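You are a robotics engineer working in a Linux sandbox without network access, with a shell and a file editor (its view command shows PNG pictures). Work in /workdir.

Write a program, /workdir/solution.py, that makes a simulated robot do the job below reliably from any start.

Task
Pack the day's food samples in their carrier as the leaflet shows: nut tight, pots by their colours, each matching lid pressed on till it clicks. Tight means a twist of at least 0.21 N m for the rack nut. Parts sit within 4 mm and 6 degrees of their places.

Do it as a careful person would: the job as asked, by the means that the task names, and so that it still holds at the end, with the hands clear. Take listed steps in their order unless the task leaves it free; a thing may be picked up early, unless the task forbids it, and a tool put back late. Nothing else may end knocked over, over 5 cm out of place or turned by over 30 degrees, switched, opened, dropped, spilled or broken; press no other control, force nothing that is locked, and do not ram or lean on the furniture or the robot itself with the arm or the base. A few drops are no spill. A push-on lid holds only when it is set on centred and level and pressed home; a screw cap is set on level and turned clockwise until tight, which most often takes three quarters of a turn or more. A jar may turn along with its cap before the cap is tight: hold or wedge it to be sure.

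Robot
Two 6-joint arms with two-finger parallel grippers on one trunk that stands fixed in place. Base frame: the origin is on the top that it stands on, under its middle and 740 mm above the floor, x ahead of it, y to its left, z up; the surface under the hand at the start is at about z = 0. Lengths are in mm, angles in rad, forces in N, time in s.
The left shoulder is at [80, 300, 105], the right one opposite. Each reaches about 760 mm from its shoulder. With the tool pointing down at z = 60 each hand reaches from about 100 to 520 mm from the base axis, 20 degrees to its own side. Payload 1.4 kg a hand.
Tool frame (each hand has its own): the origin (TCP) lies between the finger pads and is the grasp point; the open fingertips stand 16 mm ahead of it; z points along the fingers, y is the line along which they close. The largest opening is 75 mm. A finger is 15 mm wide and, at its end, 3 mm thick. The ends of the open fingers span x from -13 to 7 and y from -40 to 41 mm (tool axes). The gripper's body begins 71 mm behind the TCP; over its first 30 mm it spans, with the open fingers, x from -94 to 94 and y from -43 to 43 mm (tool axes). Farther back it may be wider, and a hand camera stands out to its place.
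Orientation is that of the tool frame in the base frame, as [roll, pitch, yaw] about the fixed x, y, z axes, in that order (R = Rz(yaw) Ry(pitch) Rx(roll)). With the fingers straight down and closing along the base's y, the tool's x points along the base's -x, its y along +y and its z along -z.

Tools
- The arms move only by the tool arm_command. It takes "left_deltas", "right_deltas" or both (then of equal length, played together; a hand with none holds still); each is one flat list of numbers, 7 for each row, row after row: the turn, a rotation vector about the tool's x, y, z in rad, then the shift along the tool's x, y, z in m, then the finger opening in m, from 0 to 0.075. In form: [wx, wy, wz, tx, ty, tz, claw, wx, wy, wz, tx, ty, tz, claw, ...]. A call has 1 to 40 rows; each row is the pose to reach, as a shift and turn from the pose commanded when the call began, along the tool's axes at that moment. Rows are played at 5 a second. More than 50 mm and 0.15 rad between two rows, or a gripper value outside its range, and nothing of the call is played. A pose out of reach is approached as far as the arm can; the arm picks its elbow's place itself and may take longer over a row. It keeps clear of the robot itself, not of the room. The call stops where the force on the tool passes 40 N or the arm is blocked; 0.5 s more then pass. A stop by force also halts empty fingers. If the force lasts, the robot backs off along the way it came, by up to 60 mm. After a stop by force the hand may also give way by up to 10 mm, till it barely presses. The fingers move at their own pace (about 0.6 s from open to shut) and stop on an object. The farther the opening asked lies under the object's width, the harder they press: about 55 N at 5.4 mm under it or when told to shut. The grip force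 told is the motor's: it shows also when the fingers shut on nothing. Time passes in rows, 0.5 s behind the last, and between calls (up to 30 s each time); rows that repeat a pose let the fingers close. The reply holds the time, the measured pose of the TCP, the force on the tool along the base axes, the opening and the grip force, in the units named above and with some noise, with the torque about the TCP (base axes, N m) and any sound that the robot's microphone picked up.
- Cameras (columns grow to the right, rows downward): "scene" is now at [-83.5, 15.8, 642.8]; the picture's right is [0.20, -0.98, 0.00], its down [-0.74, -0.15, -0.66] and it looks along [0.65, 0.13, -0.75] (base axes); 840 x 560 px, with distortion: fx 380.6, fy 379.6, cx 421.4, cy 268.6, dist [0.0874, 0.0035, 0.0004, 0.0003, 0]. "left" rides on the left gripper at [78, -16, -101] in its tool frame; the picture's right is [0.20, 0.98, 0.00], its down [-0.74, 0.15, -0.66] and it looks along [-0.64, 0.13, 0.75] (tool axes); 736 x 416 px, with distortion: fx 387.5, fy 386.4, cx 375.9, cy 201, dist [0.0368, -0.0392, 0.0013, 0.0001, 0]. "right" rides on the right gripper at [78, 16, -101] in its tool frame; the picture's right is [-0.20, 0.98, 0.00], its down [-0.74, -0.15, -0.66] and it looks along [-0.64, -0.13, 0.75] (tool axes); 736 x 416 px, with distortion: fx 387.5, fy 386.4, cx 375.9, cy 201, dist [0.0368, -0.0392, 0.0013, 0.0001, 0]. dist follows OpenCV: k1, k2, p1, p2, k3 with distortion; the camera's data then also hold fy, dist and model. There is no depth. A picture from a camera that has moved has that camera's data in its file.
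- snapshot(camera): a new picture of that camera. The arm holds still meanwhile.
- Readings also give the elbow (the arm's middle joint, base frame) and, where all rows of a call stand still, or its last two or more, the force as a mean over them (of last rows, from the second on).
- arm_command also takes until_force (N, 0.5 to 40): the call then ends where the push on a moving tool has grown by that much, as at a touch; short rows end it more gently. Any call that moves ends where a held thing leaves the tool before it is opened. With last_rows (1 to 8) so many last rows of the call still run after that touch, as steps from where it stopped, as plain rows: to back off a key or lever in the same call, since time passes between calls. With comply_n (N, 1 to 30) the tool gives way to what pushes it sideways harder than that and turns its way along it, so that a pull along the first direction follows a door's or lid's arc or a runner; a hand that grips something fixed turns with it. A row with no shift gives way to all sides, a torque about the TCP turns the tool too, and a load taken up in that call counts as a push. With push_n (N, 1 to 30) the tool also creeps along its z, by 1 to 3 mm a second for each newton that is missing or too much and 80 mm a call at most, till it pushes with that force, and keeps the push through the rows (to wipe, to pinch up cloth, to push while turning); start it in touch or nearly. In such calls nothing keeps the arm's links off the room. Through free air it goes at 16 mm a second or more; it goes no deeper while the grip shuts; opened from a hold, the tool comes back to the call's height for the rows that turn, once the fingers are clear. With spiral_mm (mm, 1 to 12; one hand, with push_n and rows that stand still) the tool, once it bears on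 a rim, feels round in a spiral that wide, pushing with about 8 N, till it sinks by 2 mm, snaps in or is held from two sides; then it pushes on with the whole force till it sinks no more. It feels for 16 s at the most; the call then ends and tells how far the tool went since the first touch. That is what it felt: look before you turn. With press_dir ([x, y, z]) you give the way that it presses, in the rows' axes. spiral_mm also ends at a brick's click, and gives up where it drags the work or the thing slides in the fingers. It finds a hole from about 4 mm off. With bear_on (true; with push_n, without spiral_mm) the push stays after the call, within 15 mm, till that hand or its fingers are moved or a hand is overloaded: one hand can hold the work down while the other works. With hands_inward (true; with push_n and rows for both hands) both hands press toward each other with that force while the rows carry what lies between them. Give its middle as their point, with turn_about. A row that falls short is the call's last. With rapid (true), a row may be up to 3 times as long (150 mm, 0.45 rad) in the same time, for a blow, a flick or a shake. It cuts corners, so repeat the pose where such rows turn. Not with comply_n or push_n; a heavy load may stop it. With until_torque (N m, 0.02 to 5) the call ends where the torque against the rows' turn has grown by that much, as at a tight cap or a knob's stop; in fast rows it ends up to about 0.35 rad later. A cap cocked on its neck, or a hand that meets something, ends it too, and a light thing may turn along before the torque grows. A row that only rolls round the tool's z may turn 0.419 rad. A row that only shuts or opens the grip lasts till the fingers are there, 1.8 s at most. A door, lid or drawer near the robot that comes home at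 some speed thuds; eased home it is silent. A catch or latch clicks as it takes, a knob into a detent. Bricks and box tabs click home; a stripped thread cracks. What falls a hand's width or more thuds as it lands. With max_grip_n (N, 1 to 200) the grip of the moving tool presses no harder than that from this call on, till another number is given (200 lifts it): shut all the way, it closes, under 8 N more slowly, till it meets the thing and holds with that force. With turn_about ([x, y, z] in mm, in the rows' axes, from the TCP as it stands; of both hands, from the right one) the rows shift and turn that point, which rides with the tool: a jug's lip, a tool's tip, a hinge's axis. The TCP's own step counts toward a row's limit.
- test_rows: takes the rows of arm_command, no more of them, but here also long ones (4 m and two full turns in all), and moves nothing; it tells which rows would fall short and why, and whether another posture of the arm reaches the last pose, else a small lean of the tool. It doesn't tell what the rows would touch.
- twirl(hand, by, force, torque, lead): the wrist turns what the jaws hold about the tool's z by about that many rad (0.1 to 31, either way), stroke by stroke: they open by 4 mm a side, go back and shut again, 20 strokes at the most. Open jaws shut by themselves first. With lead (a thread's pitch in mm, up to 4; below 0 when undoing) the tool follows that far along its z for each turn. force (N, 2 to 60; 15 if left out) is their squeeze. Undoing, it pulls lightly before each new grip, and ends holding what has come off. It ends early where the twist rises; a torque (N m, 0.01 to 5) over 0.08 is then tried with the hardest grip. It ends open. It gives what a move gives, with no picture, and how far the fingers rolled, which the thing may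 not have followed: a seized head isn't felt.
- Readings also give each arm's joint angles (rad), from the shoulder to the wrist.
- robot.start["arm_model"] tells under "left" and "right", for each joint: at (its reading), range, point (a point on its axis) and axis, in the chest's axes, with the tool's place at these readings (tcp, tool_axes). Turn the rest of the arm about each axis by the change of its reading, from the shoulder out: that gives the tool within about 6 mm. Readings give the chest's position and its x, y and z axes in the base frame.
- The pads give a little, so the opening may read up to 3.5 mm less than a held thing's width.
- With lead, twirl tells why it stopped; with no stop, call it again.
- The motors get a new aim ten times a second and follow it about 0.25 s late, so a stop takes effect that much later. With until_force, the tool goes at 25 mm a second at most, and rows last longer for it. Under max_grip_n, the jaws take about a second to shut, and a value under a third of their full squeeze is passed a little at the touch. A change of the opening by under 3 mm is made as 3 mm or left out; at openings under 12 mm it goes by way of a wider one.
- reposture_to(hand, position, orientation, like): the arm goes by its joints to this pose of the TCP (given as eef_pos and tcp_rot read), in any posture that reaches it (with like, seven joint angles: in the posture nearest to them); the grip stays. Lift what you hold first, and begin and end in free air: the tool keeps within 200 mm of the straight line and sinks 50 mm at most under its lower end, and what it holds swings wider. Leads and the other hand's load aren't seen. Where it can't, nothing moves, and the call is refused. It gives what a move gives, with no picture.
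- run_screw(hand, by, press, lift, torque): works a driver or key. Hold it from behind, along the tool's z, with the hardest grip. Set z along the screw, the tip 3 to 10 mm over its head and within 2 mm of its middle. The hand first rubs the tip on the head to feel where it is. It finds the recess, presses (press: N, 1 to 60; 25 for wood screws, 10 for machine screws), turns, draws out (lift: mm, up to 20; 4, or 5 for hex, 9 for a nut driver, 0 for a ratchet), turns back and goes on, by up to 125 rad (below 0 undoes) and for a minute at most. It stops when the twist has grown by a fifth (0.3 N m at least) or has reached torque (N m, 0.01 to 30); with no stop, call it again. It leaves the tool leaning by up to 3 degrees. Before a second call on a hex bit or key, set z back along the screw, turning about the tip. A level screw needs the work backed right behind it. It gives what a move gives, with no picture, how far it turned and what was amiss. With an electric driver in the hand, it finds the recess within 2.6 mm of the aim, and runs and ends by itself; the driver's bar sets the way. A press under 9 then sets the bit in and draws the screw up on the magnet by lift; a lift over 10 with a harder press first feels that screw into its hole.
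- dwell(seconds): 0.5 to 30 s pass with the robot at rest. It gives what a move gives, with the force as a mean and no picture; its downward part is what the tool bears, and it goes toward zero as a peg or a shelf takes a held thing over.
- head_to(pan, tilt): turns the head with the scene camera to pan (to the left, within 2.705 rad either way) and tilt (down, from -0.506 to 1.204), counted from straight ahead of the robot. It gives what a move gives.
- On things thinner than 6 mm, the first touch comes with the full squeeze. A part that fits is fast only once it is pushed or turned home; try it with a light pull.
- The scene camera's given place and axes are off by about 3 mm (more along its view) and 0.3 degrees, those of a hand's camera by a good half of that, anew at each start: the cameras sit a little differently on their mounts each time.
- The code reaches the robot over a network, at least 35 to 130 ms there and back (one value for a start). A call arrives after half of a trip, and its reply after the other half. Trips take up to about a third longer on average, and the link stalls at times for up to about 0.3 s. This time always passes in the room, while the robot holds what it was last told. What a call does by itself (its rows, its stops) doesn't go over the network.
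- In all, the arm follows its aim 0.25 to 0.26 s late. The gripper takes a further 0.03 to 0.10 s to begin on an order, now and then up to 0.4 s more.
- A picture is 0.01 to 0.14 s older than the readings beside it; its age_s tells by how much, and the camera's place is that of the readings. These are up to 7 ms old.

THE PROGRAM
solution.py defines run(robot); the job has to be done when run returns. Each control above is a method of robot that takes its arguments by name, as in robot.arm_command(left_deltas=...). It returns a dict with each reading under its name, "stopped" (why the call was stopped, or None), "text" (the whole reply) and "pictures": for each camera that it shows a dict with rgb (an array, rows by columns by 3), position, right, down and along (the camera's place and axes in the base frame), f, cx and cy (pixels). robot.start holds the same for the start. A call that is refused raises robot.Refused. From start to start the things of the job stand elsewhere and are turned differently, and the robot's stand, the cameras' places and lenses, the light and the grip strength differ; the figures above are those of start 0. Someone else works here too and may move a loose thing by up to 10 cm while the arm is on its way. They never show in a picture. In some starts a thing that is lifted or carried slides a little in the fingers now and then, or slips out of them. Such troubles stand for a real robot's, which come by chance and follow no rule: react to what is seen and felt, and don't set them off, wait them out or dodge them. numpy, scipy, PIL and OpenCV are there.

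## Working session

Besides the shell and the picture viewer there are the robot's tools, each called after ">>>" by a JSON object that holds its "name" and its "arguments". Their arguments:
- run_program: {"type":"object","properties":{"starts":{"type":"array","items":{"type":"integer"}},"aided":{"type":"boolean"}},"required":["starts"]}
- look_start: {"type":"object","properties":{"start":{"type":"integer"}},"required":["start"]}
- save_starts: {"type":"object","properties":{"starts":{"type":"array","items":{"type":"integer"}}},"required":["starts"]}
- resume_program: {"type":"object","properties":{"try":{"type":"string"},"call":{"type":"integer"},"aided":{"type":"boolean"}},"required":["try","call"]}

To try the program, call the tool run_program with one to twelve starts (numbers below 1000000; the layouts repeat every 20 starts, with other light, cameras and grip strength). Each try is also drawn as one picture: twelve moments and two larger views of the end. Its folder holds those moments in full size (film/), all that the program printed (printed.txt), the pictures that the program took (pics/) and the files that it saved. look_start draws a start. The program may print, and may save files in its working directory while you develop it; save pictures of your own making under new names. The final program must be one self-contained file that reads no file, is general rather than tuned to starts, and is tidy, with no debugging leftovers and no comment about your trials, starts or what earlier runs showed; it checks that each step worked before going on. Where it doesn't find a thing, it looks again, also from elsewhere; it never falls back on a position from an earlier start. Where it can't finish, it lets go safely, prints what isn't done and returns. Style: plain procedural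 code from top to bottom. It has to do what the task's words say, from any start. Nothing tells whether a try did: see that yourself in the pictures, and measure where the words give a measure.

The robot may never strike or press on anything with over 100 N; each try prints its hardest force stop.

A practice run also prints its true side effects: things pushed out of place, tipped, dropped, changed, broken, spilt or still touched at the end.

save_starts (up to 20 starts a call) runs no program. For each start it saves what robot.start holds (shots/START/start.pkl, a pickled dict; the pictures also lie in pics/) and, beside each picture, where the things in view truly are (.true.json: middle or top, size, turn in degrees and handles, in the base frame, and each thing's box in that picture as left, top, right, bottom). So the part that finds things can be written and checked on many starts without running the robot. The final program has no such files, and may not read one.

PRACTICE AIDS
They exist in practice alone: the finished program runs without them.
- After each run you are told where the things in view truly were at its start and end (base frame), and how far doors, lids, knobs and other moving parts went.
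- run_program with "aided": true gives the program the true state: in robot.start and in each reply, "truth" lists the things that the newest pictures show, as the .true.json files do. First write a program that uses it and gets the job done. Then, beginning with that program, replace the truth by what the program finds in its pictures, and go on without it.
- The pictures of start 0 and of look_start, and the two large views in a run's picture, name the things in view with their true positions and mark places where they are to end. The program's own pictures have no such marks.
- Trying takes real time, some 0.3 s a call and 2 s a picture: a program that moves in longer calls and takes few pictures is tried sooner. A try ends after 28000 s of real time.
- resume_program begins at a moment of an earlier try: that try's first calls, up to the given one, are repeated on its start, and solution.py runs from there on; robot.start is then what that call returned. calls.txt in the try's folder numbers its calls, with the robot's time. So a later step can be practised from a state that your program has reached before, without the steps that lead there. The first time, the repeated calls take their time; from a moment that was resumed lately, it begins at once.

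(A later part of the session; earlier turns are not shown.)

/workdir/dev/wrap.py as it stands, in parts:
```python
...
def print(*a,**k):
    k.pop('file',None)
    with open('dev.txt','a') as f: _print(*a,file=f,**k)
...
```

```bash
cd /workdir && cut -c1-260 runs/044_start61/dev.txt | head -40; echo; tail -42 runs/044_start72/dev.txt | cut -c1-230 | grep -v "^    [~^ ]*$" | head -24
```

```text
  look 5 scene: 
  look search scene carrier False ['0.29/1.0', '0.19/0.5', '0.18/0.6']
  look search scene rack True ['0.93/1.0', '0.43/1.0', '0.41/1.0']
  look search scene cold pack 1 True ['0.94/1.0', '0.94/1.0', '0.51/1.0']
  look search scene cold pack 2 True ['0.94/1.0', '0.57/1.0', '0.51/1.0']
  look search scene red lid True ['0.94/1.0', '0.52/1.0', '0.43/1.0']
  look search scene blue lid True ['0.90/1.0', '0.49/0.8', '0.44/1.0']
  look search scene green lid True ['0.95/1.0', '0.56/1.0', '0.53/1.0']
  look search scene yellow lid True ['0.89/1.0', '0.83/1.0', '0.63/1.0']
  look search scene red pot True ['0.90/1.0', '0.38/1.0', '0.31/1.0']
  look search scene blue pot True ['0.59/1.0', '0.41/1.0', '0.26/1.0']
  look search scene green pot True ['0.86/1.0', '0.84/1.0', '0.82/1.0']
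  look search scene yellow pot True ['0.61/0.8', '0.41/0.5', '0.38/1.0']
  look search scene nut True ['0.97/1.0', '0.48/1.0']
  look 6 scene: rack 0.93/1.0 0.0,0.0 | cp1 0.93/1.0 0.0,0.0 | cp2 0.94/1.0 0.0,0.0 | rlid 0.94/1.0 0.0,0.0 | blid 0.82/1.0 0.0,0.0 | glid 0.98/1.0 0.0,0.0 | rpot 0.91/1.0 0.0,0.0 | bpot 0.63/1.0 0.0,0.0 | gpot 0.86/1.0 0.0,0.0 | ypot 0.61/0.8 0.0,0.0 | nut 0.
  look search scene carrier False ['0.47/0.3', '0.28/1.0', '0.19/0.5']
the parts are not in sight
  look 11 scene: 
  look search scene carrier False ['0.29/1.0', '0.18/0.6', '0.18/0.6']
  look search scene rack True ['0.93/1.0', '0.43/1.0', '0.34/1.0']
  look search scene cold pack 1 True ['0.94/1.0', '0.93/1.0', '0.48/1.0']
  look search scene cold pack 2 True ['0.93/1.0', '0.44/1.0', '0.39/0.9']
  look search scene red lid True ['0.92/1.0', '0.43/1.0', '0.41/1.0']
  look search scene blue lid True ['0.90/1.0', '0.49/0.8', '0.43/1.0']
  look search scene green lid True ['0.97/1.0', '0.57/1.0', '0.53/1.0']
  look search scene yellow lid True ['0.89/1.0', '0.86/1.0', '0.60/1.0']
  look search scene red pot True ['0.94/1.0', '0.34/1.0', '0.31/1.0']
  look search scene blue pot True ['0.57/1.0', '0.43/1.0', '0.26/1.0']
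  look search scene green pot True ['0.89/1.0', '0.87/1.0', '0.85/1.0']
  look search scene yellow pot True ['0.61/0.8', '0.39/0.4', '0.38/1.0']
  look search scene nut True ['0.97/1.0', '0.54/1.0']
  look 12 scene: rack 0.93/1.0 0.0,0.0 | cp1 0.94/1.0 0.0,0.0 | cp2 0.94/1.0 0.0,0.0 | rlid 0.94/1.0 0.0,0.0 | blid 0.82/1.0 0.0,0.0 | glid 0.98/1.0 0.0,0.0 | rpot 0.90/1.0 0.0,0.0 | bpot 0.59/1.0 0.0,0.0 | gpot 0.82/1.0 0.0,0.0 | ypot 0.61/0.8 0.0,0.0 | nut 0
  look search scene carrier False ['0.43/0.3', '0.29/1.0', '0.20/0.6']
the parts are not in sight
  look 17 scene: 
  look search scene carrier False ['0.29/1.0', '0.18/0.6', '0.18/0.5']
  look search scene rack True ['0.93/1.0', '0.43/1.0', '0.34/1.0']
  look search scene cold pack 1 True ['0.94/1.0', '0.93/1.0', '0.51/1.0']
  look search scene cold pack 2 True ['0.93/1.0', '0.44/1.0', '0.43/0.9']
  look search scene red lid True ['0.94/1.0', '0.52/1.0', '0.41/1.0']

  File "solution.py", line 2058, in run
    try: _run(robot)
  File "solution.py", line 1944, in run
    undone = pack_carrier()
  File "solution.py", line 1930, in pack_carrier
    if not (stow(pairs) if pairs else screw_on()):
  File "solution.py", line 1884, in stow
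    keep_track(world.scene)
  File "solution.py", line 2073, in keep_track
    m=_notice(*a)
  File "solution.py", line 1493, in keep_track
    view = look(camera)
  File "solution.py", line 917, in look
    return take_in(take_picture(camera))
  File "solution.py", line 1995, in take_in
    v=_take_in(v); print('  look %d %s:'%(world.robot.n,v.camera.name),' | '.join(getattr(v,'note',[]))); return v
  File "solution.py", line 910, in take_in
    view.shows[thing.name] = follow(view, thing)
  File "solution.py", line 1985, in follow
    _fits.clear(); T0=relate(thing,view.camera)[0]; r=_follow(view,thing)
  File "solution.py", line 880, in follow
    fit = match(view, thing, T, cov + np.diag(spread(.4, .2) ** 2))
  File "solution.py", line 1983, in match
    f=_match(view,thing,T,cov); _fits.append(f); return f
```

```bash
cd /workdir && ls runs/044_start61/pics | head; python3 -c "
from PIL import Image; import glob
f=sorted(glob.glob('/workdir/runs/044_start61/pics/*scene.png'))[1]; Image.open(f).save('/workdir/v/m.png'); print(f)"
```

```text
000_left.json
000_left.png
000_right.json
000_right.png
000_scene.json
000_scene.png
006_scene.json
006_scene.png
007_scene.json
007_scene.png
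/workdir/runs/044_start61/pics/006_scene.png
```

View /workdir/v/m.png

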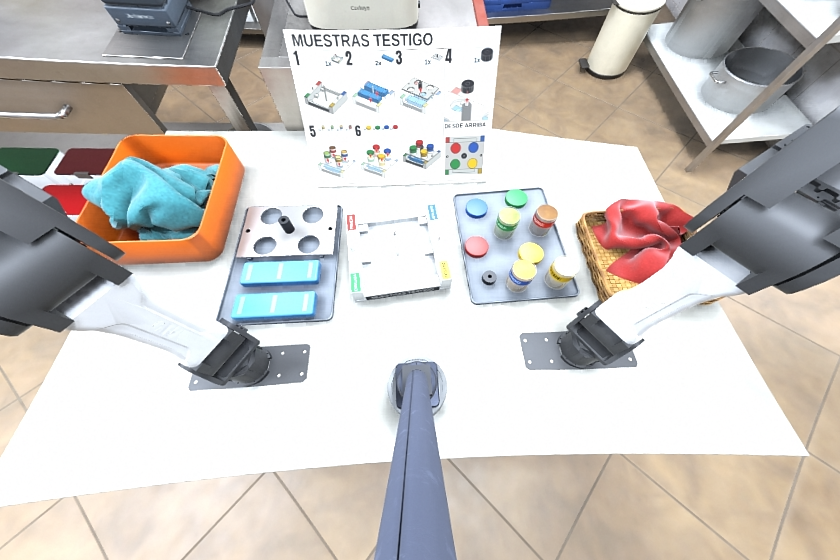

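```bash
cd /workdir; ls; wc -l src/*.py; cat src/a_head.py src/b_shapes.py
```

```text
core.py
dev
pics
runs
shots
solution.py
src
start0
v
   85 src/a_head.py
  236 src/b_shapes.py
  207 src/c_filter.py
  391 src/d_vision.py
  183 src/e_move.py
  240 src/f_plan.py
  174 src/g_find.py
  436 src/h_job.py
 1952 total
"""Pack the day's food samples in their carrier.

The leaflet's order is followed: two cold packs, the rack, its nut, four pots, four lids.

The arms' readings are some millimetres and degrees off, so a Kalman filter holds the pose of every
thing and camera together with the errors of both arms.  Each picture corrects it, by matching the
known outlines of the things to the edges in the picture.  Every grasp and every setting down is
aimed from a fresh picture and checked in another.

Lengths are in mm, angles in rad.  Poses are 4x4 matrices; a thing's frame is at the middle of its foot.
"""
import itertools
from types import SimpleNamespace as Record

import cv2
import numpy as np
from scipy.linalg import block_diag
from scipy.spatial import ConvexHull
from scipy.spatial.transform import Rotation

DEG = np.pi / 180
UP = np.array([0.0, 0.0, 1.0])
inv = np.linalg.inv
norm = np.linalg.norm

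# All that is known of the robot and the room; set_up() fills it.
world = Record()


class Setback(Exception):
    """A step didn't work; the text tells how."""


# ------------------------------------------------------------------------------------------ poses

def pose(shift=(0, 0, 0), turn=(0, 0, 0)):
    """The pose, or poses, with this shift and rotation vector."""
    shift, turn = np.broadcast_arrays(np.asarray(shift, float), np.asarray(turn, float))
    T = np.zeros(shift.shape[:-1] + (4, 4))
    T[..., :3, :3] = Rotation.from_rotvec(np.array(turn).reshape(-1, 3)).as_matrix().reshape(turn.shape + (3,))
    T[..., :3, 3] = shift
    T[..., 3, 3] = 1
    return T


def pose_of(position, rotation):
    return pose(position, Rotation.from_matrix(rotation).as_rotvec())


def nudge(twist):
    return pose(twist[..., :3], twist[..., 3:])


def twist_of(T):
    return np.concatenate([T[..., :3, 3], Rotation.from_matrix(T[..., :3, :3]).as_rotvec()], -1)


def apply(T, points):
    """Points moved by one pose or by each of several."""
    return np.asarray(points, float) @ np.swapaxes(T[..., :3, :3], -1, -2) + T[..., None, :3, 3]


def adjoint(T):
    """Carries a twist given in the frame T over to the frame that T is given in."""
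    R = T[:3, :3]
    return np.block([[R, np.cross(T[:3, 3], R.T).T], [np.zeros((3, 3)), R]])


def unit(v):
    v = np.asarray(v, float)
    return v / np.maximum(norm(v, axis=-1, keepdims=True), 1e-9)


def yaw_of(T):
    return np.arctan2(T[1, 0], T[0, 0])


def tilt_of(T):
    return np.arccos(np.clip(T[2, 2], -1, 1))


def wrap(angle, period=2 * np.pi):
    return (angle + period / 2) % period - period / 2


# ----------------------------------------------------------------------------------------- shapes

# The corner of the carrier (signs of x and y) that bears each colour's label.
CORNERS = {'red': (-1, 1), 'blue': (1, 1), 'green': (-1, -1), 'yellow': (1, -1)}
HOLE_X, HOLE_Y = 46.1, 40.1
PIN_X, PIN_TOP, STUD_TOP = 89.2, 63.7, 105.0
FLOOR_TOP, PACK_TOP, WALL_TOP, TUBE_TOP, THREAD_START = 10.0, 32.0, 50.0, 91.0, 98.5
POCKET_Y, PACK_END, LID_REST = 40.0, 76.0, 60.0
HALF_WIDTH = {'tray': 110.0, 'carrier': 95.0, 'pack': 25.0, 'rack': 67.5, 'nut': 14.0, 'pot': 22.8, 'lid': 25.05}
REST_HEIGHT = {'tray': 0.0, 'carrier': 0.0, 'pack': 4.0, 'rack': 12.0, 'nut': 4.0, 'pot': 4.0, 'lid': 4.0}
ON_ITS_SIDE = pose((-33, 0, 20.2), (0, 86.5 * DEG, 0))  # a pot's pose then, from the spot under its middle
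# The turn after which a thing looks the same again; round things have none.
SYMMETRY = {'tray': np.pi, 'carrier': 2 * np.pi, 'pack': np.pi, 'rack': np.pi}

# How the colour steps across an outline, from outside to inside; 'any' takes every step.
STEPS = {'any': (0, 0, 0), 'light': (1, 1, 1), 'dark': (-1, -1, -1), 'ice': (-.8, .1, .7),
         'red': (1, -.5, -.5), 'green': (-.5, 1, -.5), 'blue': (-.7, -.1, .8), 'yellow': (.5, .5, -1)}
STEP_NAMES = list(STEPS)
STEP_WEIGHTS = unit(list(STEPS.values()))
HUES = {'red': 4 * DEG, 'yellow': 49 * DEG, 'green': 128 * DEG, 'blue': -138 * DEG, 'ice': -159 * DEG,
        'food': 52 * DEG}
TINTS = [*HUES, 'black']


def outline_points(points, along, outward, step):
    """Rows of an outline: the point, the way along the outline, the way out of it, the colour step."""
    points, along, outward = np.broadcast_arrays(points, unit(along), np.asarray(outward, float))
    return np.c_[points, along, outward, np.full(len(points), STEP_NAMES.index(step))]


def line(a, b, outward, step, count):
    way = np.subtract(b, a)
    return outline_points(a + way * (np.arange(count)[:, None] + .5) / count, way, outward, step)


def rectangle(xs, ys, z, step, count_x, count_y):
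    (x0, x1), (y0, y1) = sorted(xs), sorted(ys)
    return np.vstack([line((x0, y0, z), (x1, y0, z), (0, -1, 0), step, count_x),
                      line((x0, y1, z), (x1, y1, z), (0, 1, 0), step, count_x),
                      line((x0, y0, z), (x0, y1, z), (-1, 0, 0), step, count_y),
                      line((x1, y0, z), (x1, y1, z), (1, 0, 0), step, count_y)])


def circle(centre, radius, step, count, near=None, far=None, outward=None):
    """A level circle: all of it, or only the half near to a point, or the half far from it."""
    angle = np.arange(count) * 2 * np.pi / count
    spoke = np.c_[np.cos(angle), np.sin(angle), np.zeros(count)]
    rows = outline_points(centre + radius * spoke, np.cross(UP, spoke), spoke if outward is None else outward, step)
    for eye, side in ((near, 1), (far, -1)):
        if eye is not None:
            rows = rows[side * np.sum(unit(eye[:2] - rows[:, :2]) * spoke[:, :2], 1) > .15]
    return rows


def flanks(x, radius, z0, z1, step, count, eye):
    """The two straight sides of an upright cylinder, as seen from eye."""
    middle = np.arctan2(eye[1], eye[0] - x)
    half = np.arccos(min(1, radius / max(np.hypot(eye[1], eye[0] - x), 1)))
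    spokes = [np.array([np.cos(a), np.sin(a), 0]) for a in (middle - half, middle + half)]
    return np.vstack([line((x, 0, z0) + radius * s, (x, 0, z1) + radius * s, s, step, count) for s in spokes])


def carrier_outline(eye):
    parts = [rectangle((a * 80.3, a * 98.2), (b * 52.3, b * 94.2), 50.3, colour, 4, 9)
             for colour, (a, b) in CORNERS.items()]
    for a in (-1, 1):
        parts += [line((a * 100, -50, 50.3), (a * 100, 50, 50.3), (a, 0, 0), 'any', 8),
                  line((a * 77.5, -50, 50.3), (a * 77.5, 50, 50.3), (-a, 0, 0), 'any', 8),
                  line((-75, a * 95, 25), (75, a * 95, 25), (0, a, 0), 'any', 10),
                  line((-75, a * 86, 25), (75, a * 86, 25), (0, -a, 0), 'any', 10),
                  line((a * 58.3, -11, 21), (a * 58.3, 11, 21), (-a, 0, 0), 'any', 3),
                  flanks(a * PIN_X, 4, 52, 62, 'any', 3, eye),
                  circle((a * PIN_X, 0, 50.3), 4, 'any', 8, near=eye),
                  circle((a * PIN_X, 0, PIN_TOP), 3, 'any', 8, far=eye)]
    return parts + [flanks(0, 4, 20, 102, 'any', 12, eye), circle((0, 0, STUD_TOP), 3, 'any', 10, far=eye),
                    circle((0, 0, FLOOR_TOP), 4, 'any', 10, near=eye)]


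def pack_outline(eye):
    parts = [rectangle((x - 4, x + 4), (-18, 18), 22, 'light', 1, 7) for x in (-60.2, 0, 60.2)]
    rounding = 5.3
    for side, half, length, count in (((0, 1, 0), 25, 70, 18), ((0, -1, 0), 25, 70, 18),
                                      ((1, 0, 0), 76, 19, 6), ((-1, 0, 0), 76, 19, 6)):
        along = np.cross(UP, side)
        axis = np.multiply(side, half - rounding) + UP * (22 - rounding if eye @ side < half else rounding)
        outward = unit(np.cross(along, eye - axis))
        outward *= np.sign(outward @ side)
        middle = axis + rounding * outward
        parts.append(line(middle - length * along, middle + length * along, outward, 'ice', count))
    return parts


def finger_outline(width):
    parts = []
    for side in (-1, 1):
        for a, b, outward, count in (((6, 3.36, 12), (6, 6.89, -8), (0, 1, 0), 10),
                                     ((6, 10.29, -18), (6, 20.34, -42), (0, 1, 0), 10),
                                     ((-17.75, .05, 2), (-52.33, 2.4, -36), (-1, -1, 0), 16),
                                     ((5, .9, 16.87), (5, 1.7, 16.87), (0, 0, 1), 2)):
            ends = (np.array([a, b]) + (0, width / 2, 0)) * (1, side, 1)
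            parts.append(line(*ends, np.multiply(outward, (1, side, 1)), 'dark', count))
    return parts


def band_shows(eye):
    """Whether the coloured band round a pot can be made out; from straight above it can't."""
    return norm(eye[:2]) - 23 > .15 * abs(eye[2] - 46)


def food_shows(eye):
    return eye[2] - 66 > .3 * norm(eye[:2])


def pot_outline(colour, eye, close):
    parts = []
    if band_shows(eye):
        parts += [flanks(0, 22.8, 39, 53, colour, 3, eye),
                  circle((0, 0, 38.3), 22.8, colour, 36, near=eye, outward=-UP),
                  circle((0, 0, 56), 22.8, colour if close else 'any', 36, near=eye, outward=UP)]
    if not food_shows(eye):
        side = {'near' if eye[2] > 0 else 'far': eye}
        return parts + [flanks(0, 21, 6, 34, 'any', 9, eye), circle((0, 0, 0), 20.2, 'any', 36, **side),
                        circle((0, 0, 66), 22.5, 'any', 20, near=eye)]
    parts += [circle((0, 0, 62.2), 21, 'any' if close else 'yellow', 36, far=eye)]
    if close:
        return parts + [circle((0, 0, 66), 22.5, 'any', 28, far=eye), circle((0, 0, 0), 20.2, 'any', 28, near=eye)]
    return parts + [circle((0, 0, 64), 21, 'yellow', 36, near=eye)]


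def outline(thing, eye):
    """The edges that a thing shows to an eye at this place of the thing's own frame."""
    colour, close = thing.colour, norm(eye) < 400
    if thing.kind == 'carrier':
        parts = carrier_outline(eye)
    elif thing.kind == 'fingers':
        parts = finger_outline(thing.parent.width)
    elif thing.kind == 'pack':
        parts = pack_outline(eye)
    elif thing.kind == 'tray':
        parts = [line((a * 110, -130, z), (a * 110, 130, z), (a, 0, 0), 'dark', 24)
                 for a in (-1, 1) for z in [2 if a * eye[0] > 110 else 9]]
        parts += [line((-95, a * 145, z), (95, a * 145, z), (0, a, 0), 'dark', 18)
                  for a in (-1, 1) for z in [2 if a * eye[1] > 145 else 9]]
    elif thing.kind == 'rack':
        parts = [circle((a * HOLE_X, b * HOLE_Y, 4.4), 23.5, 'any', 24) for a, b in CORNERS.values()]
        parts += [circle((a * PIN_X, 0, 4.4), 4.7, 'any', 8) for a in (-1, 1)]
        parts += [rectangle((-100, 100), (-67.5, 67.5), 4.4, 'any', 20, 14), circle((0, 0, 41), 10.9, 'any', 16),
                  circle((0, 0, 41), 4.6, 'dark', 10), circle((0, 0, 4.4), 10.9, 'dark', 16, near=eye),
                  flanks(0, 10.9, 6, 38, 'dark', 5, eye)]
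    elif thing.kind == 'pot':
        parts = pot_outline(colour, eye, close)
    elif thing.kind == 'lid':
        parts = [circle((0, 0, 12), 25.05, colour, 48, far=eye), circle((0, 0, 12), 25.05, 'any', 36, near=eye),
                 circle((0, 0, 0), 25.05, colour if close else 'any', 48, near=eye, outward=-UP),
                 flanks(0, 25.05, 2, 10, colour, 2, eye)]
    else:
        parts = [circle((0, 0, 14), 14.25, 'any', 36, far=eye), circle((0, 0, 14), 14, 'any', 36, near=eye),
                 circle((0, 0, 14), 4.25, 'dark', 12), circle((0, 0, 0), 14, 'dark', 36, near=eye, outward=-UP)]
    rows = np.vstack(parts)
    rows[:, 3:6] *= np.sign(np.sum(np.cross(rows[:, 3:6], rows[:, 6:9]) * (eye - rows[:, :3]), 1))[:, None]
    return rows


def patches(thing, eye):
    """Points of a thing whose colour is known, and those colours as numbers in TINTS."""
    if thing.kind == 'carrier':
        spots = [((a * x, b * y, 50.3), colour) for colour, (a, b) in CORNERS.items()
                 for x, y in ((89, 58), (85, 73), (93, 73), (89, 88))]
    elif thing.kind == 'pack':
        spots = [((x, y, 22), 'ice') for x in (-69, -45, -15, 15, 45, 69) for y in (-14, 14)]
    elif thing.kind == 'lid':
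        spots = [((*spot[:2], 12), thing.colour) for spot in circle((0, 0, 0), 18, 'any', 12)]
    elif thing.kind == 'pot':
        spots = [(spot[:3], 'food') for spot in circle((0, 0, 62.2), 12, 'any', 6) if food_shows(eye)]
        if band_shows(eye):
            spots += [(spot[:3], thing.colour) for spot in circle((0, 0, 46), 22.8, 'any', 20, near=eye)]
    elif thing.kind == 'nut' and norm(eye[:2]) > .35 * eye[2]:
        spots = [(spot[:3], 'black') for spot in circle((0, 0, 7), 14, 'any', 16, near=eye)]
    else:
        spots = []
    return np.reshape([spot for spot, _ in spots], (-1, 3)), np.array([TINTS.index(tint) for _, tint in spots], int)


def solid(points):
    """The convex hull of these points."""
    hull = ConvexHull(np.array(list(points), float))
    return Record(planes=np.unique(hull.equations.round(6), axis=0), corners=hull.points,
                  faces=hull.points[hull.simplices])


def skin(solids):
    """Points all over the surface of solids, some 6 mm apart."""
    points = []
    for face in np.vstack([part.faces for part in solids]):
        n = int(norm(face - np.roll(face, 1, 0), axis=1).max() / 5) + 1
        points.append(np.array([(i, j, n - i - j) for i in range(n + 1) for j in range(n + 1 - i)]) / n @ face)
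    points = np.vstack(points)
    return np.vstack([points[np.unique(points // 6, axis=0, return_index=True)[1]]] + [part.corners for part in solids])


def block(xs, ys, zs):
    return solid(itertools.product(xs, ys, zs))


def drum(radius, z0, z1, x=0):
    return solid(np.vstack([circle((x, 0, z), radius * 1.02, 'any', 12)[:, :3] for z in (z0, z1)]))


SOLIDS = {
    'tray': [block((a * 106, a * 110), (-145, 145), (0, 10)) for a in (-1, 1)]
            + [block((-110, 110), (a * 141, a * 145), (0, 10)) for a in (-1, 1)],
    'carrier': [block((a * 77.5, a * 100), (-95, 95), (0, WALL_TOP)) for a in (-1, 1)]
               + [block((-78, 78), (a * 86, a * 95), (0, 25)) for a in (-1, 1)]
               + [drum(4, WALL_TOP, PIN_TOP, a * PIN_X) for a in (-1, 1)]
               + [drum(4, 0, STUD_TOP), block((-100, 100), (-95, 95), (0, FLOOR_TOP))],
    'pack': [solid(point for x, y, z in ((76, 25, (4, 18)), (72, 21, (0, 22)))
                   for point in itertools.product((-x, x), (-y, y), z))],
    'rack': [block((-100, 100), (-67.5, 67.5), (0, 4.4)), drum(10.9, 0, 41)],
    'nut': [drum(14, 0, 14)],
    'pot': [drum(21, 0, 62.2)],
    'lid': [drum(25.05, 0, 12)],
}

# Cuts through a finger, from its tip up: tool z, the span in x, the span in y outward from the pad.
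FINGERTIP = 16.5
FINGER_CUTS = ((FINGERTIP, (-5.4, 5.4), (0, 2.6)), (-12, (-31, 6), (0, 7.8)), (-52, (-67, 6.5), (0, 24.5)),
               (-64, (-78, 7), (0, 24.5)))
FINGER_SOLIDS = [solid((x, y, z) for z, xs, ys in pair for x in xs for y in ys)
                 for pair in zip(FINGER_CUTS, FINGER_CUTS[1:])]
# The gripper's rail, its motor and the camera on its stalk: spans in the tool's x, y and z.
HAND_BLOCKS = (((-94, 8), (-62, 62), (-100, -64)), ((-80, -8), (-36, 36), (-200, -100)),
               ((8, 60), (-24, 24), (-135, -95)), ((60, 96), (-36, 36), (-135, -84)))
HAND_SOLIDS = [block(*spans) for spans in HAND_BLOCKS]
FINGER_SKIN, HAND_SKIN = skin(FINGER_SOLIDS), skin(HAND_SOLIDS)
```

```bash
cd /workdir; cat src/c_filter.py
```

```text
# ------------------------------------------------------------------------------------- kinematics

JOINT_AXES = np.array([(0, 0, 1), (0, 1, 0), (0, 1, 0), (0, 1, 0), (1, 0, 0), (0, 0, 1)], float)
# How far each joint trails its command through friction.
LAGS = np.array([6.5, 17, 14, 12, 13, 13]) * 1e-3
# How hard each joint pulls toward its command, in N m a rad.
STIFFNESS = np.array([80, 80, 80, 10, 10, 10])
# What is added to the joint commands against the arm's sag, till better is learnt.
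FIRST_TRIM = np.array([0, -6, -2, 0, 0, 0]) * 1e-3
LINK_MASSES = np.array([0, .7, 1.2, .9, .4, .8, .3])


def chain(arm, q):
    """The poses of the six joints and of the tool, in the frame of the arm's foot, for one set of angles or many."""
    turns = np.insert(JOINT_AXES * np.asarray(q)[..., None], 6, 0, axis=-2)
    return np.array(list(itertools.accumulate(np.moveaxis(pose(arm.links, turns), -3, 0), np.matmul)))


def joints_for(arm, T):
    """The joint angles that put the tool at T (in the frame of the arm's foot); NaN if out of reach."""
    upper, fore, wrist = arm.links[2:5, 2]
    R = T[..., :3, :3]
    x, y, z = np.moveaxis(T[..., :3, 3] - R @ arm.links[6], -1, 0)
    swing = np.arctan2(y, x)
    cos, sin = np.cos(swing)[..., None], np.sin(swing)[..., None]
    ahead, across = cos * R[..., 0, :] + sin * R[..., 1, :], cos * R[..., 1, :] - sin * R[..., 0, :]
    pitch = np.arctan2(ahead[..., 2], R[..., 2, 2]) % (2 * np.pi)
    out = np.hypot(x, y) - arm.links[1, 0] - wrist * np.sin(pitch)
    high = z - arm.links[1, 2] - wrist * np.cos(pitch)
    bend = (out ** 2 + high ** 2 - upper ** 2 - fore ** 2) / (2 * upper * fore)
    elbow = np.arccos(np.where(np.abs(bend) < 1, bend, np.nan))
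    shoulder = np.arctan2(out, high) - np.arctan2(fore * np.sin(elbow), upper + fore * np.cos(elbow))
    return np.stack([swing, shoulder, elbow, pitch - shoulder - elbow, -np.arcsin(across[..., 2]),
                     np.arctan2(across[..., 0], across[..., 1])], -1)


def joint_twists(links):
    """How each joint moves what it carries, as twists in the frame that the links are given in."""
    axes = np.einsum('jab,jb->ja', links[:6, :3, :3], JOINT_AXES)
    return np.vstack([np.cross(links[:6, :3, 3], axes).T, axes.T])


def weight_torques(arm, q, masses):
    """The torques (N m) on the joints from masses (kg) at the joints and at the tool."""
    links = chain(arm, q)
    places, axes = links[:, :3, 3], joint_twists(links)[3:].T
    moments = np.cross(places[None] - places[:6, None], -9.8e-3 * UP) * masses[:, None]
    return np.einsum('jmk,jk,jm->j', moments, axes, np.triu(np.ones((6, 7))))


def error_terms(arm, q, play):
    """How the true joint angles differ from those read: by an offset, play in the gears, bending and drift."""
    return np.hstack([np.eye(6), np.diag(play), np.diag(weight_torques(arm, q, LINK_MASSES)), np.eye(6)])


# ----------------------------------------------------------------------------------------- filter

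DRIFT = 1.2e-3


def add_unknowns(sigmas):
    first = len(world.cov)
    world.cov = block_diag(world.cov, np.diag(np.square(sigmas)))
    return slice(first, len(world.cov))


def spread(mm, degrees):
    """Standard deviations of a twist; each part is one number, or three for x, y and z."""
    return np.r_[np.broadcast_to(mm, 3), np.broadcast_to(degrees, 3) * DEG]


def add_frame(kind, parent, T, sigmas, **more):
    """A frame whose pose on its parent is unknown by a twist of the given spread."""
    frame = Record(kind=kind, parent=parent, T=T, columns=add_unknowns(sigmas), **more)
    world.frames.append(frame)
    return frame


def locate(frame):
    """A frame's pose in the room, and the twist by which each unknown moves it."""
    if frame is None:
        return np.eye(4), np.zeros((6, len(world.cov)))
    T, slopes = locate(frame.parent)
    if frame.kind == 'hand':
        terms = error_terms(frame, frame.q, frame.play)
        links = T @ chain(frame, frame.q + terms @ frame.errors)
        slopes[:, frame.columns] += joint_twists(links) @ terms
        return links[6], slopes
    T = T @ frame.T
    slopes[:, frame.columns] += adjoint(T)
    return T, slopes


def where(frame):
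    return locate(frame)[0]


def relate(frame, viewer):
    """A frame's pose in another, and the twist in its own axes by which each unknown moves it there."""
    (T, slopes), (V, viewer_slopes) = locate(frame), locate(viewer)
    return inv(V) @ T, adjoint(inv(T)) @ (slopes - viewer_slopes)


def correct(frame, viewer, T, information, pull):
    """Take in a measured pose T of a frame in another, with the information and the rest of pull about T."""
    taken = np.zeros(len(world.cov))
    for _ in range(3):
        now, H = relate(frame, viewer)
        gain = world.cov @ H.T @ inv(np.eye(6) + information @ H @ world.cov @ H.T)
        total = gain @ (pull + information @ (H @ taken - twist_of(inv(T) @ now)))
        for other in world.frames:
            other.T = other.T @ nudge((total - taken)[other.columns])
        for arm in world.arms:
            arm.errors += (total - taken)[arm.columns]
        taken = total
    cov = world.cov - gain @ information @ H @ world.cov
    world.cov = (cov + cov.T) / 2


def loosen(frame, sigmas):
    """Allow that a frame has moved by about this much."""
    world.cov[frame.columns, frame.columns] += np.diag(np.square(sigmas))


def attach(thing, parent):
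    """From now on the thing moves with this parent: a hand, another thing, or None for the room."""
    thing.T, H = relate(thing, parent)
    change = np.eye(len(world.cov))
    change[thing.columns] = H
    world.cov = change @ world.cov @ change.T
    thing.parent = parent


def stands_on(frame, other):
    """Whether a frame is the other one or moves with it."""
    return frame is other or frame is not None and stands_on(frame.parent, other)


def note_joints(arm, q):
    """Take in new joint readings; the farther the arm has gone, the more of its drift is new."""
    kept = np.exp(-norm(q - arm.q) / .6 - np.abs(q - arm.q) / .3)
    drift = slice(arm.columns.stop - 6, arm.columns.stop)
    arm.errors[-6:] *= kept
    world.cov[drift] *= kept[:, None]
    world.cov[:, drift] *= kept
    world.cov[drift, drift] += np.diag(DRIFT ** 2 * (1 - kept ** 2))
    arm.q = q


def read_pose(reply, name):
    return pose(reply[name + '_eef_pos'], Rotation.from_euler('xyz', reply[name + '_tcp_rot']).as_rotvec())


def camera_pose(picture):
    return pose_of(picture['position'], np.transpose([picture['right'], picture['down'], picture['along']]))


def add_arm(start, name):
    """An arm's record: its build from the robot's own model, its unknown errors and its camera."""
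    model = {key: np.array(value, float) for key, value in start['arm_model'][name].items()}
    used = np.ptp(model['range'], axis=1) > 0
    points, axes = model['point'][used] + start['chest position'], model['axis'][used]
    tool = pose_of(model['tcp'] + start['chest position'], model['tool_axes'].T)
    wrist = points[5] + axes[5] * ((points[4] - points[5]) @ axes[5])
    foot = pose(points[0] * (1, 1, 0))
    links = np.array([(0, 0, 0), (norm((points[1] - points[0])[:2]), 0, points[1, 2]),
                      UP * norm(points[2] - points[1]), UP * norm(points[3] - points[2]),
                      UP * norm(wrist - points[3]), (0, 0, 0), -apply(inv(tool), [wrist])[0]])
    arm = Record(kind='hand', name=name, foot=foot, links=links, errors=np.zeros(24), play=np.zeros(6),
                 parent=add_frame('foot', None, foot, spread((5, 5, 3), (.8, .8, 2))), held=None,
                 width=start[name + '_width'], opening=75.0, side=np.sign(foot[1, 3]))
    arm.columns = add_unknowns(np.r_[np.full(6, 3 * DEG), np.full(6, 1.5e-3), np.full(6, 1.5e-3), np.full(6, DRIFT)])
    arm.errors[6:12] = -1.5e-3
    home = joints_for(arm, inv(foot) @ tool)
    signs = np.sign(np.sum(joint_twists(chain(arm, home))[3:].T * axes, 1))
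    arm.limits = np.sort(home[:, None] + signs[:, None] * (model['range'][used] - model['at'][used, None]), 1)
    arm.q = joints_for(arm, inv(foot) @ read_pose(start, name))
    arm.command = arm.q.copy()
    arm.mount = inv(read_pose(start, name)) @ camera_pose(start['pictures'][name])
    arm.camera = add_frame('camera', arm, arm.mount, spread((1.5, 1.5, 2), .2), name=name)
    arm.fingers = add_frame('fingers', arm, np.eye(4), np.zeros(6), name='fingers', colour=None)
    arm.trim, arm.tracked = FIRST_TRIM, False
    arm.solids = [drum(46, -20, length + 30) for length in links[2:5, 2]]
    return arm


def add_thing(kind, name, colour=None):
    thing = add_frame(kind, None, np.eye(4), np.zeros(6), name=name, colour=colour, found=False, sure=False,
                      not_at=[], clicked=False, tight=False, twists=[])
    world.things.append(thing)
    return thing


def set_up(robot):
    vars(world).clear()
    vars(world).update(robot=robot, cov=np.zeros((0, 0)), frames=[], things=[], vacated=[], failures=[], snaps=0,
                       random=np.random.default_rng(0))
    world.left, world.right = world.arms = [add_arm(robot.start, name) for name in ('left', 'right')]
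    world.head = add_frame('head', None, camera_pose(robot.start['pictures']['scene']), np.zeros(6))
    world.scene = add_frame('camera', world.head, np.eye(4), spread((2.5, 2.5, 4), .3), name='scene')
    world.carrier, world.rack = add_thing('carrier', 'carrier'), add_thing('rack', 'rack')
    world.packs = [add_thing('pack', f'cold pack {number}') for number in (1, 2)]
    world.lids = {colour: add_thing('lid', f'{colour} lid', colour) for colour in CORNERS}
    world.pots = {colour: add_thing('pot', f'{colour} pot', colour) for colour in CORNERS}
    world.nut, world.tray = add_thing('nut', 'nut'), add_thing('tray', 'pot tray')
```

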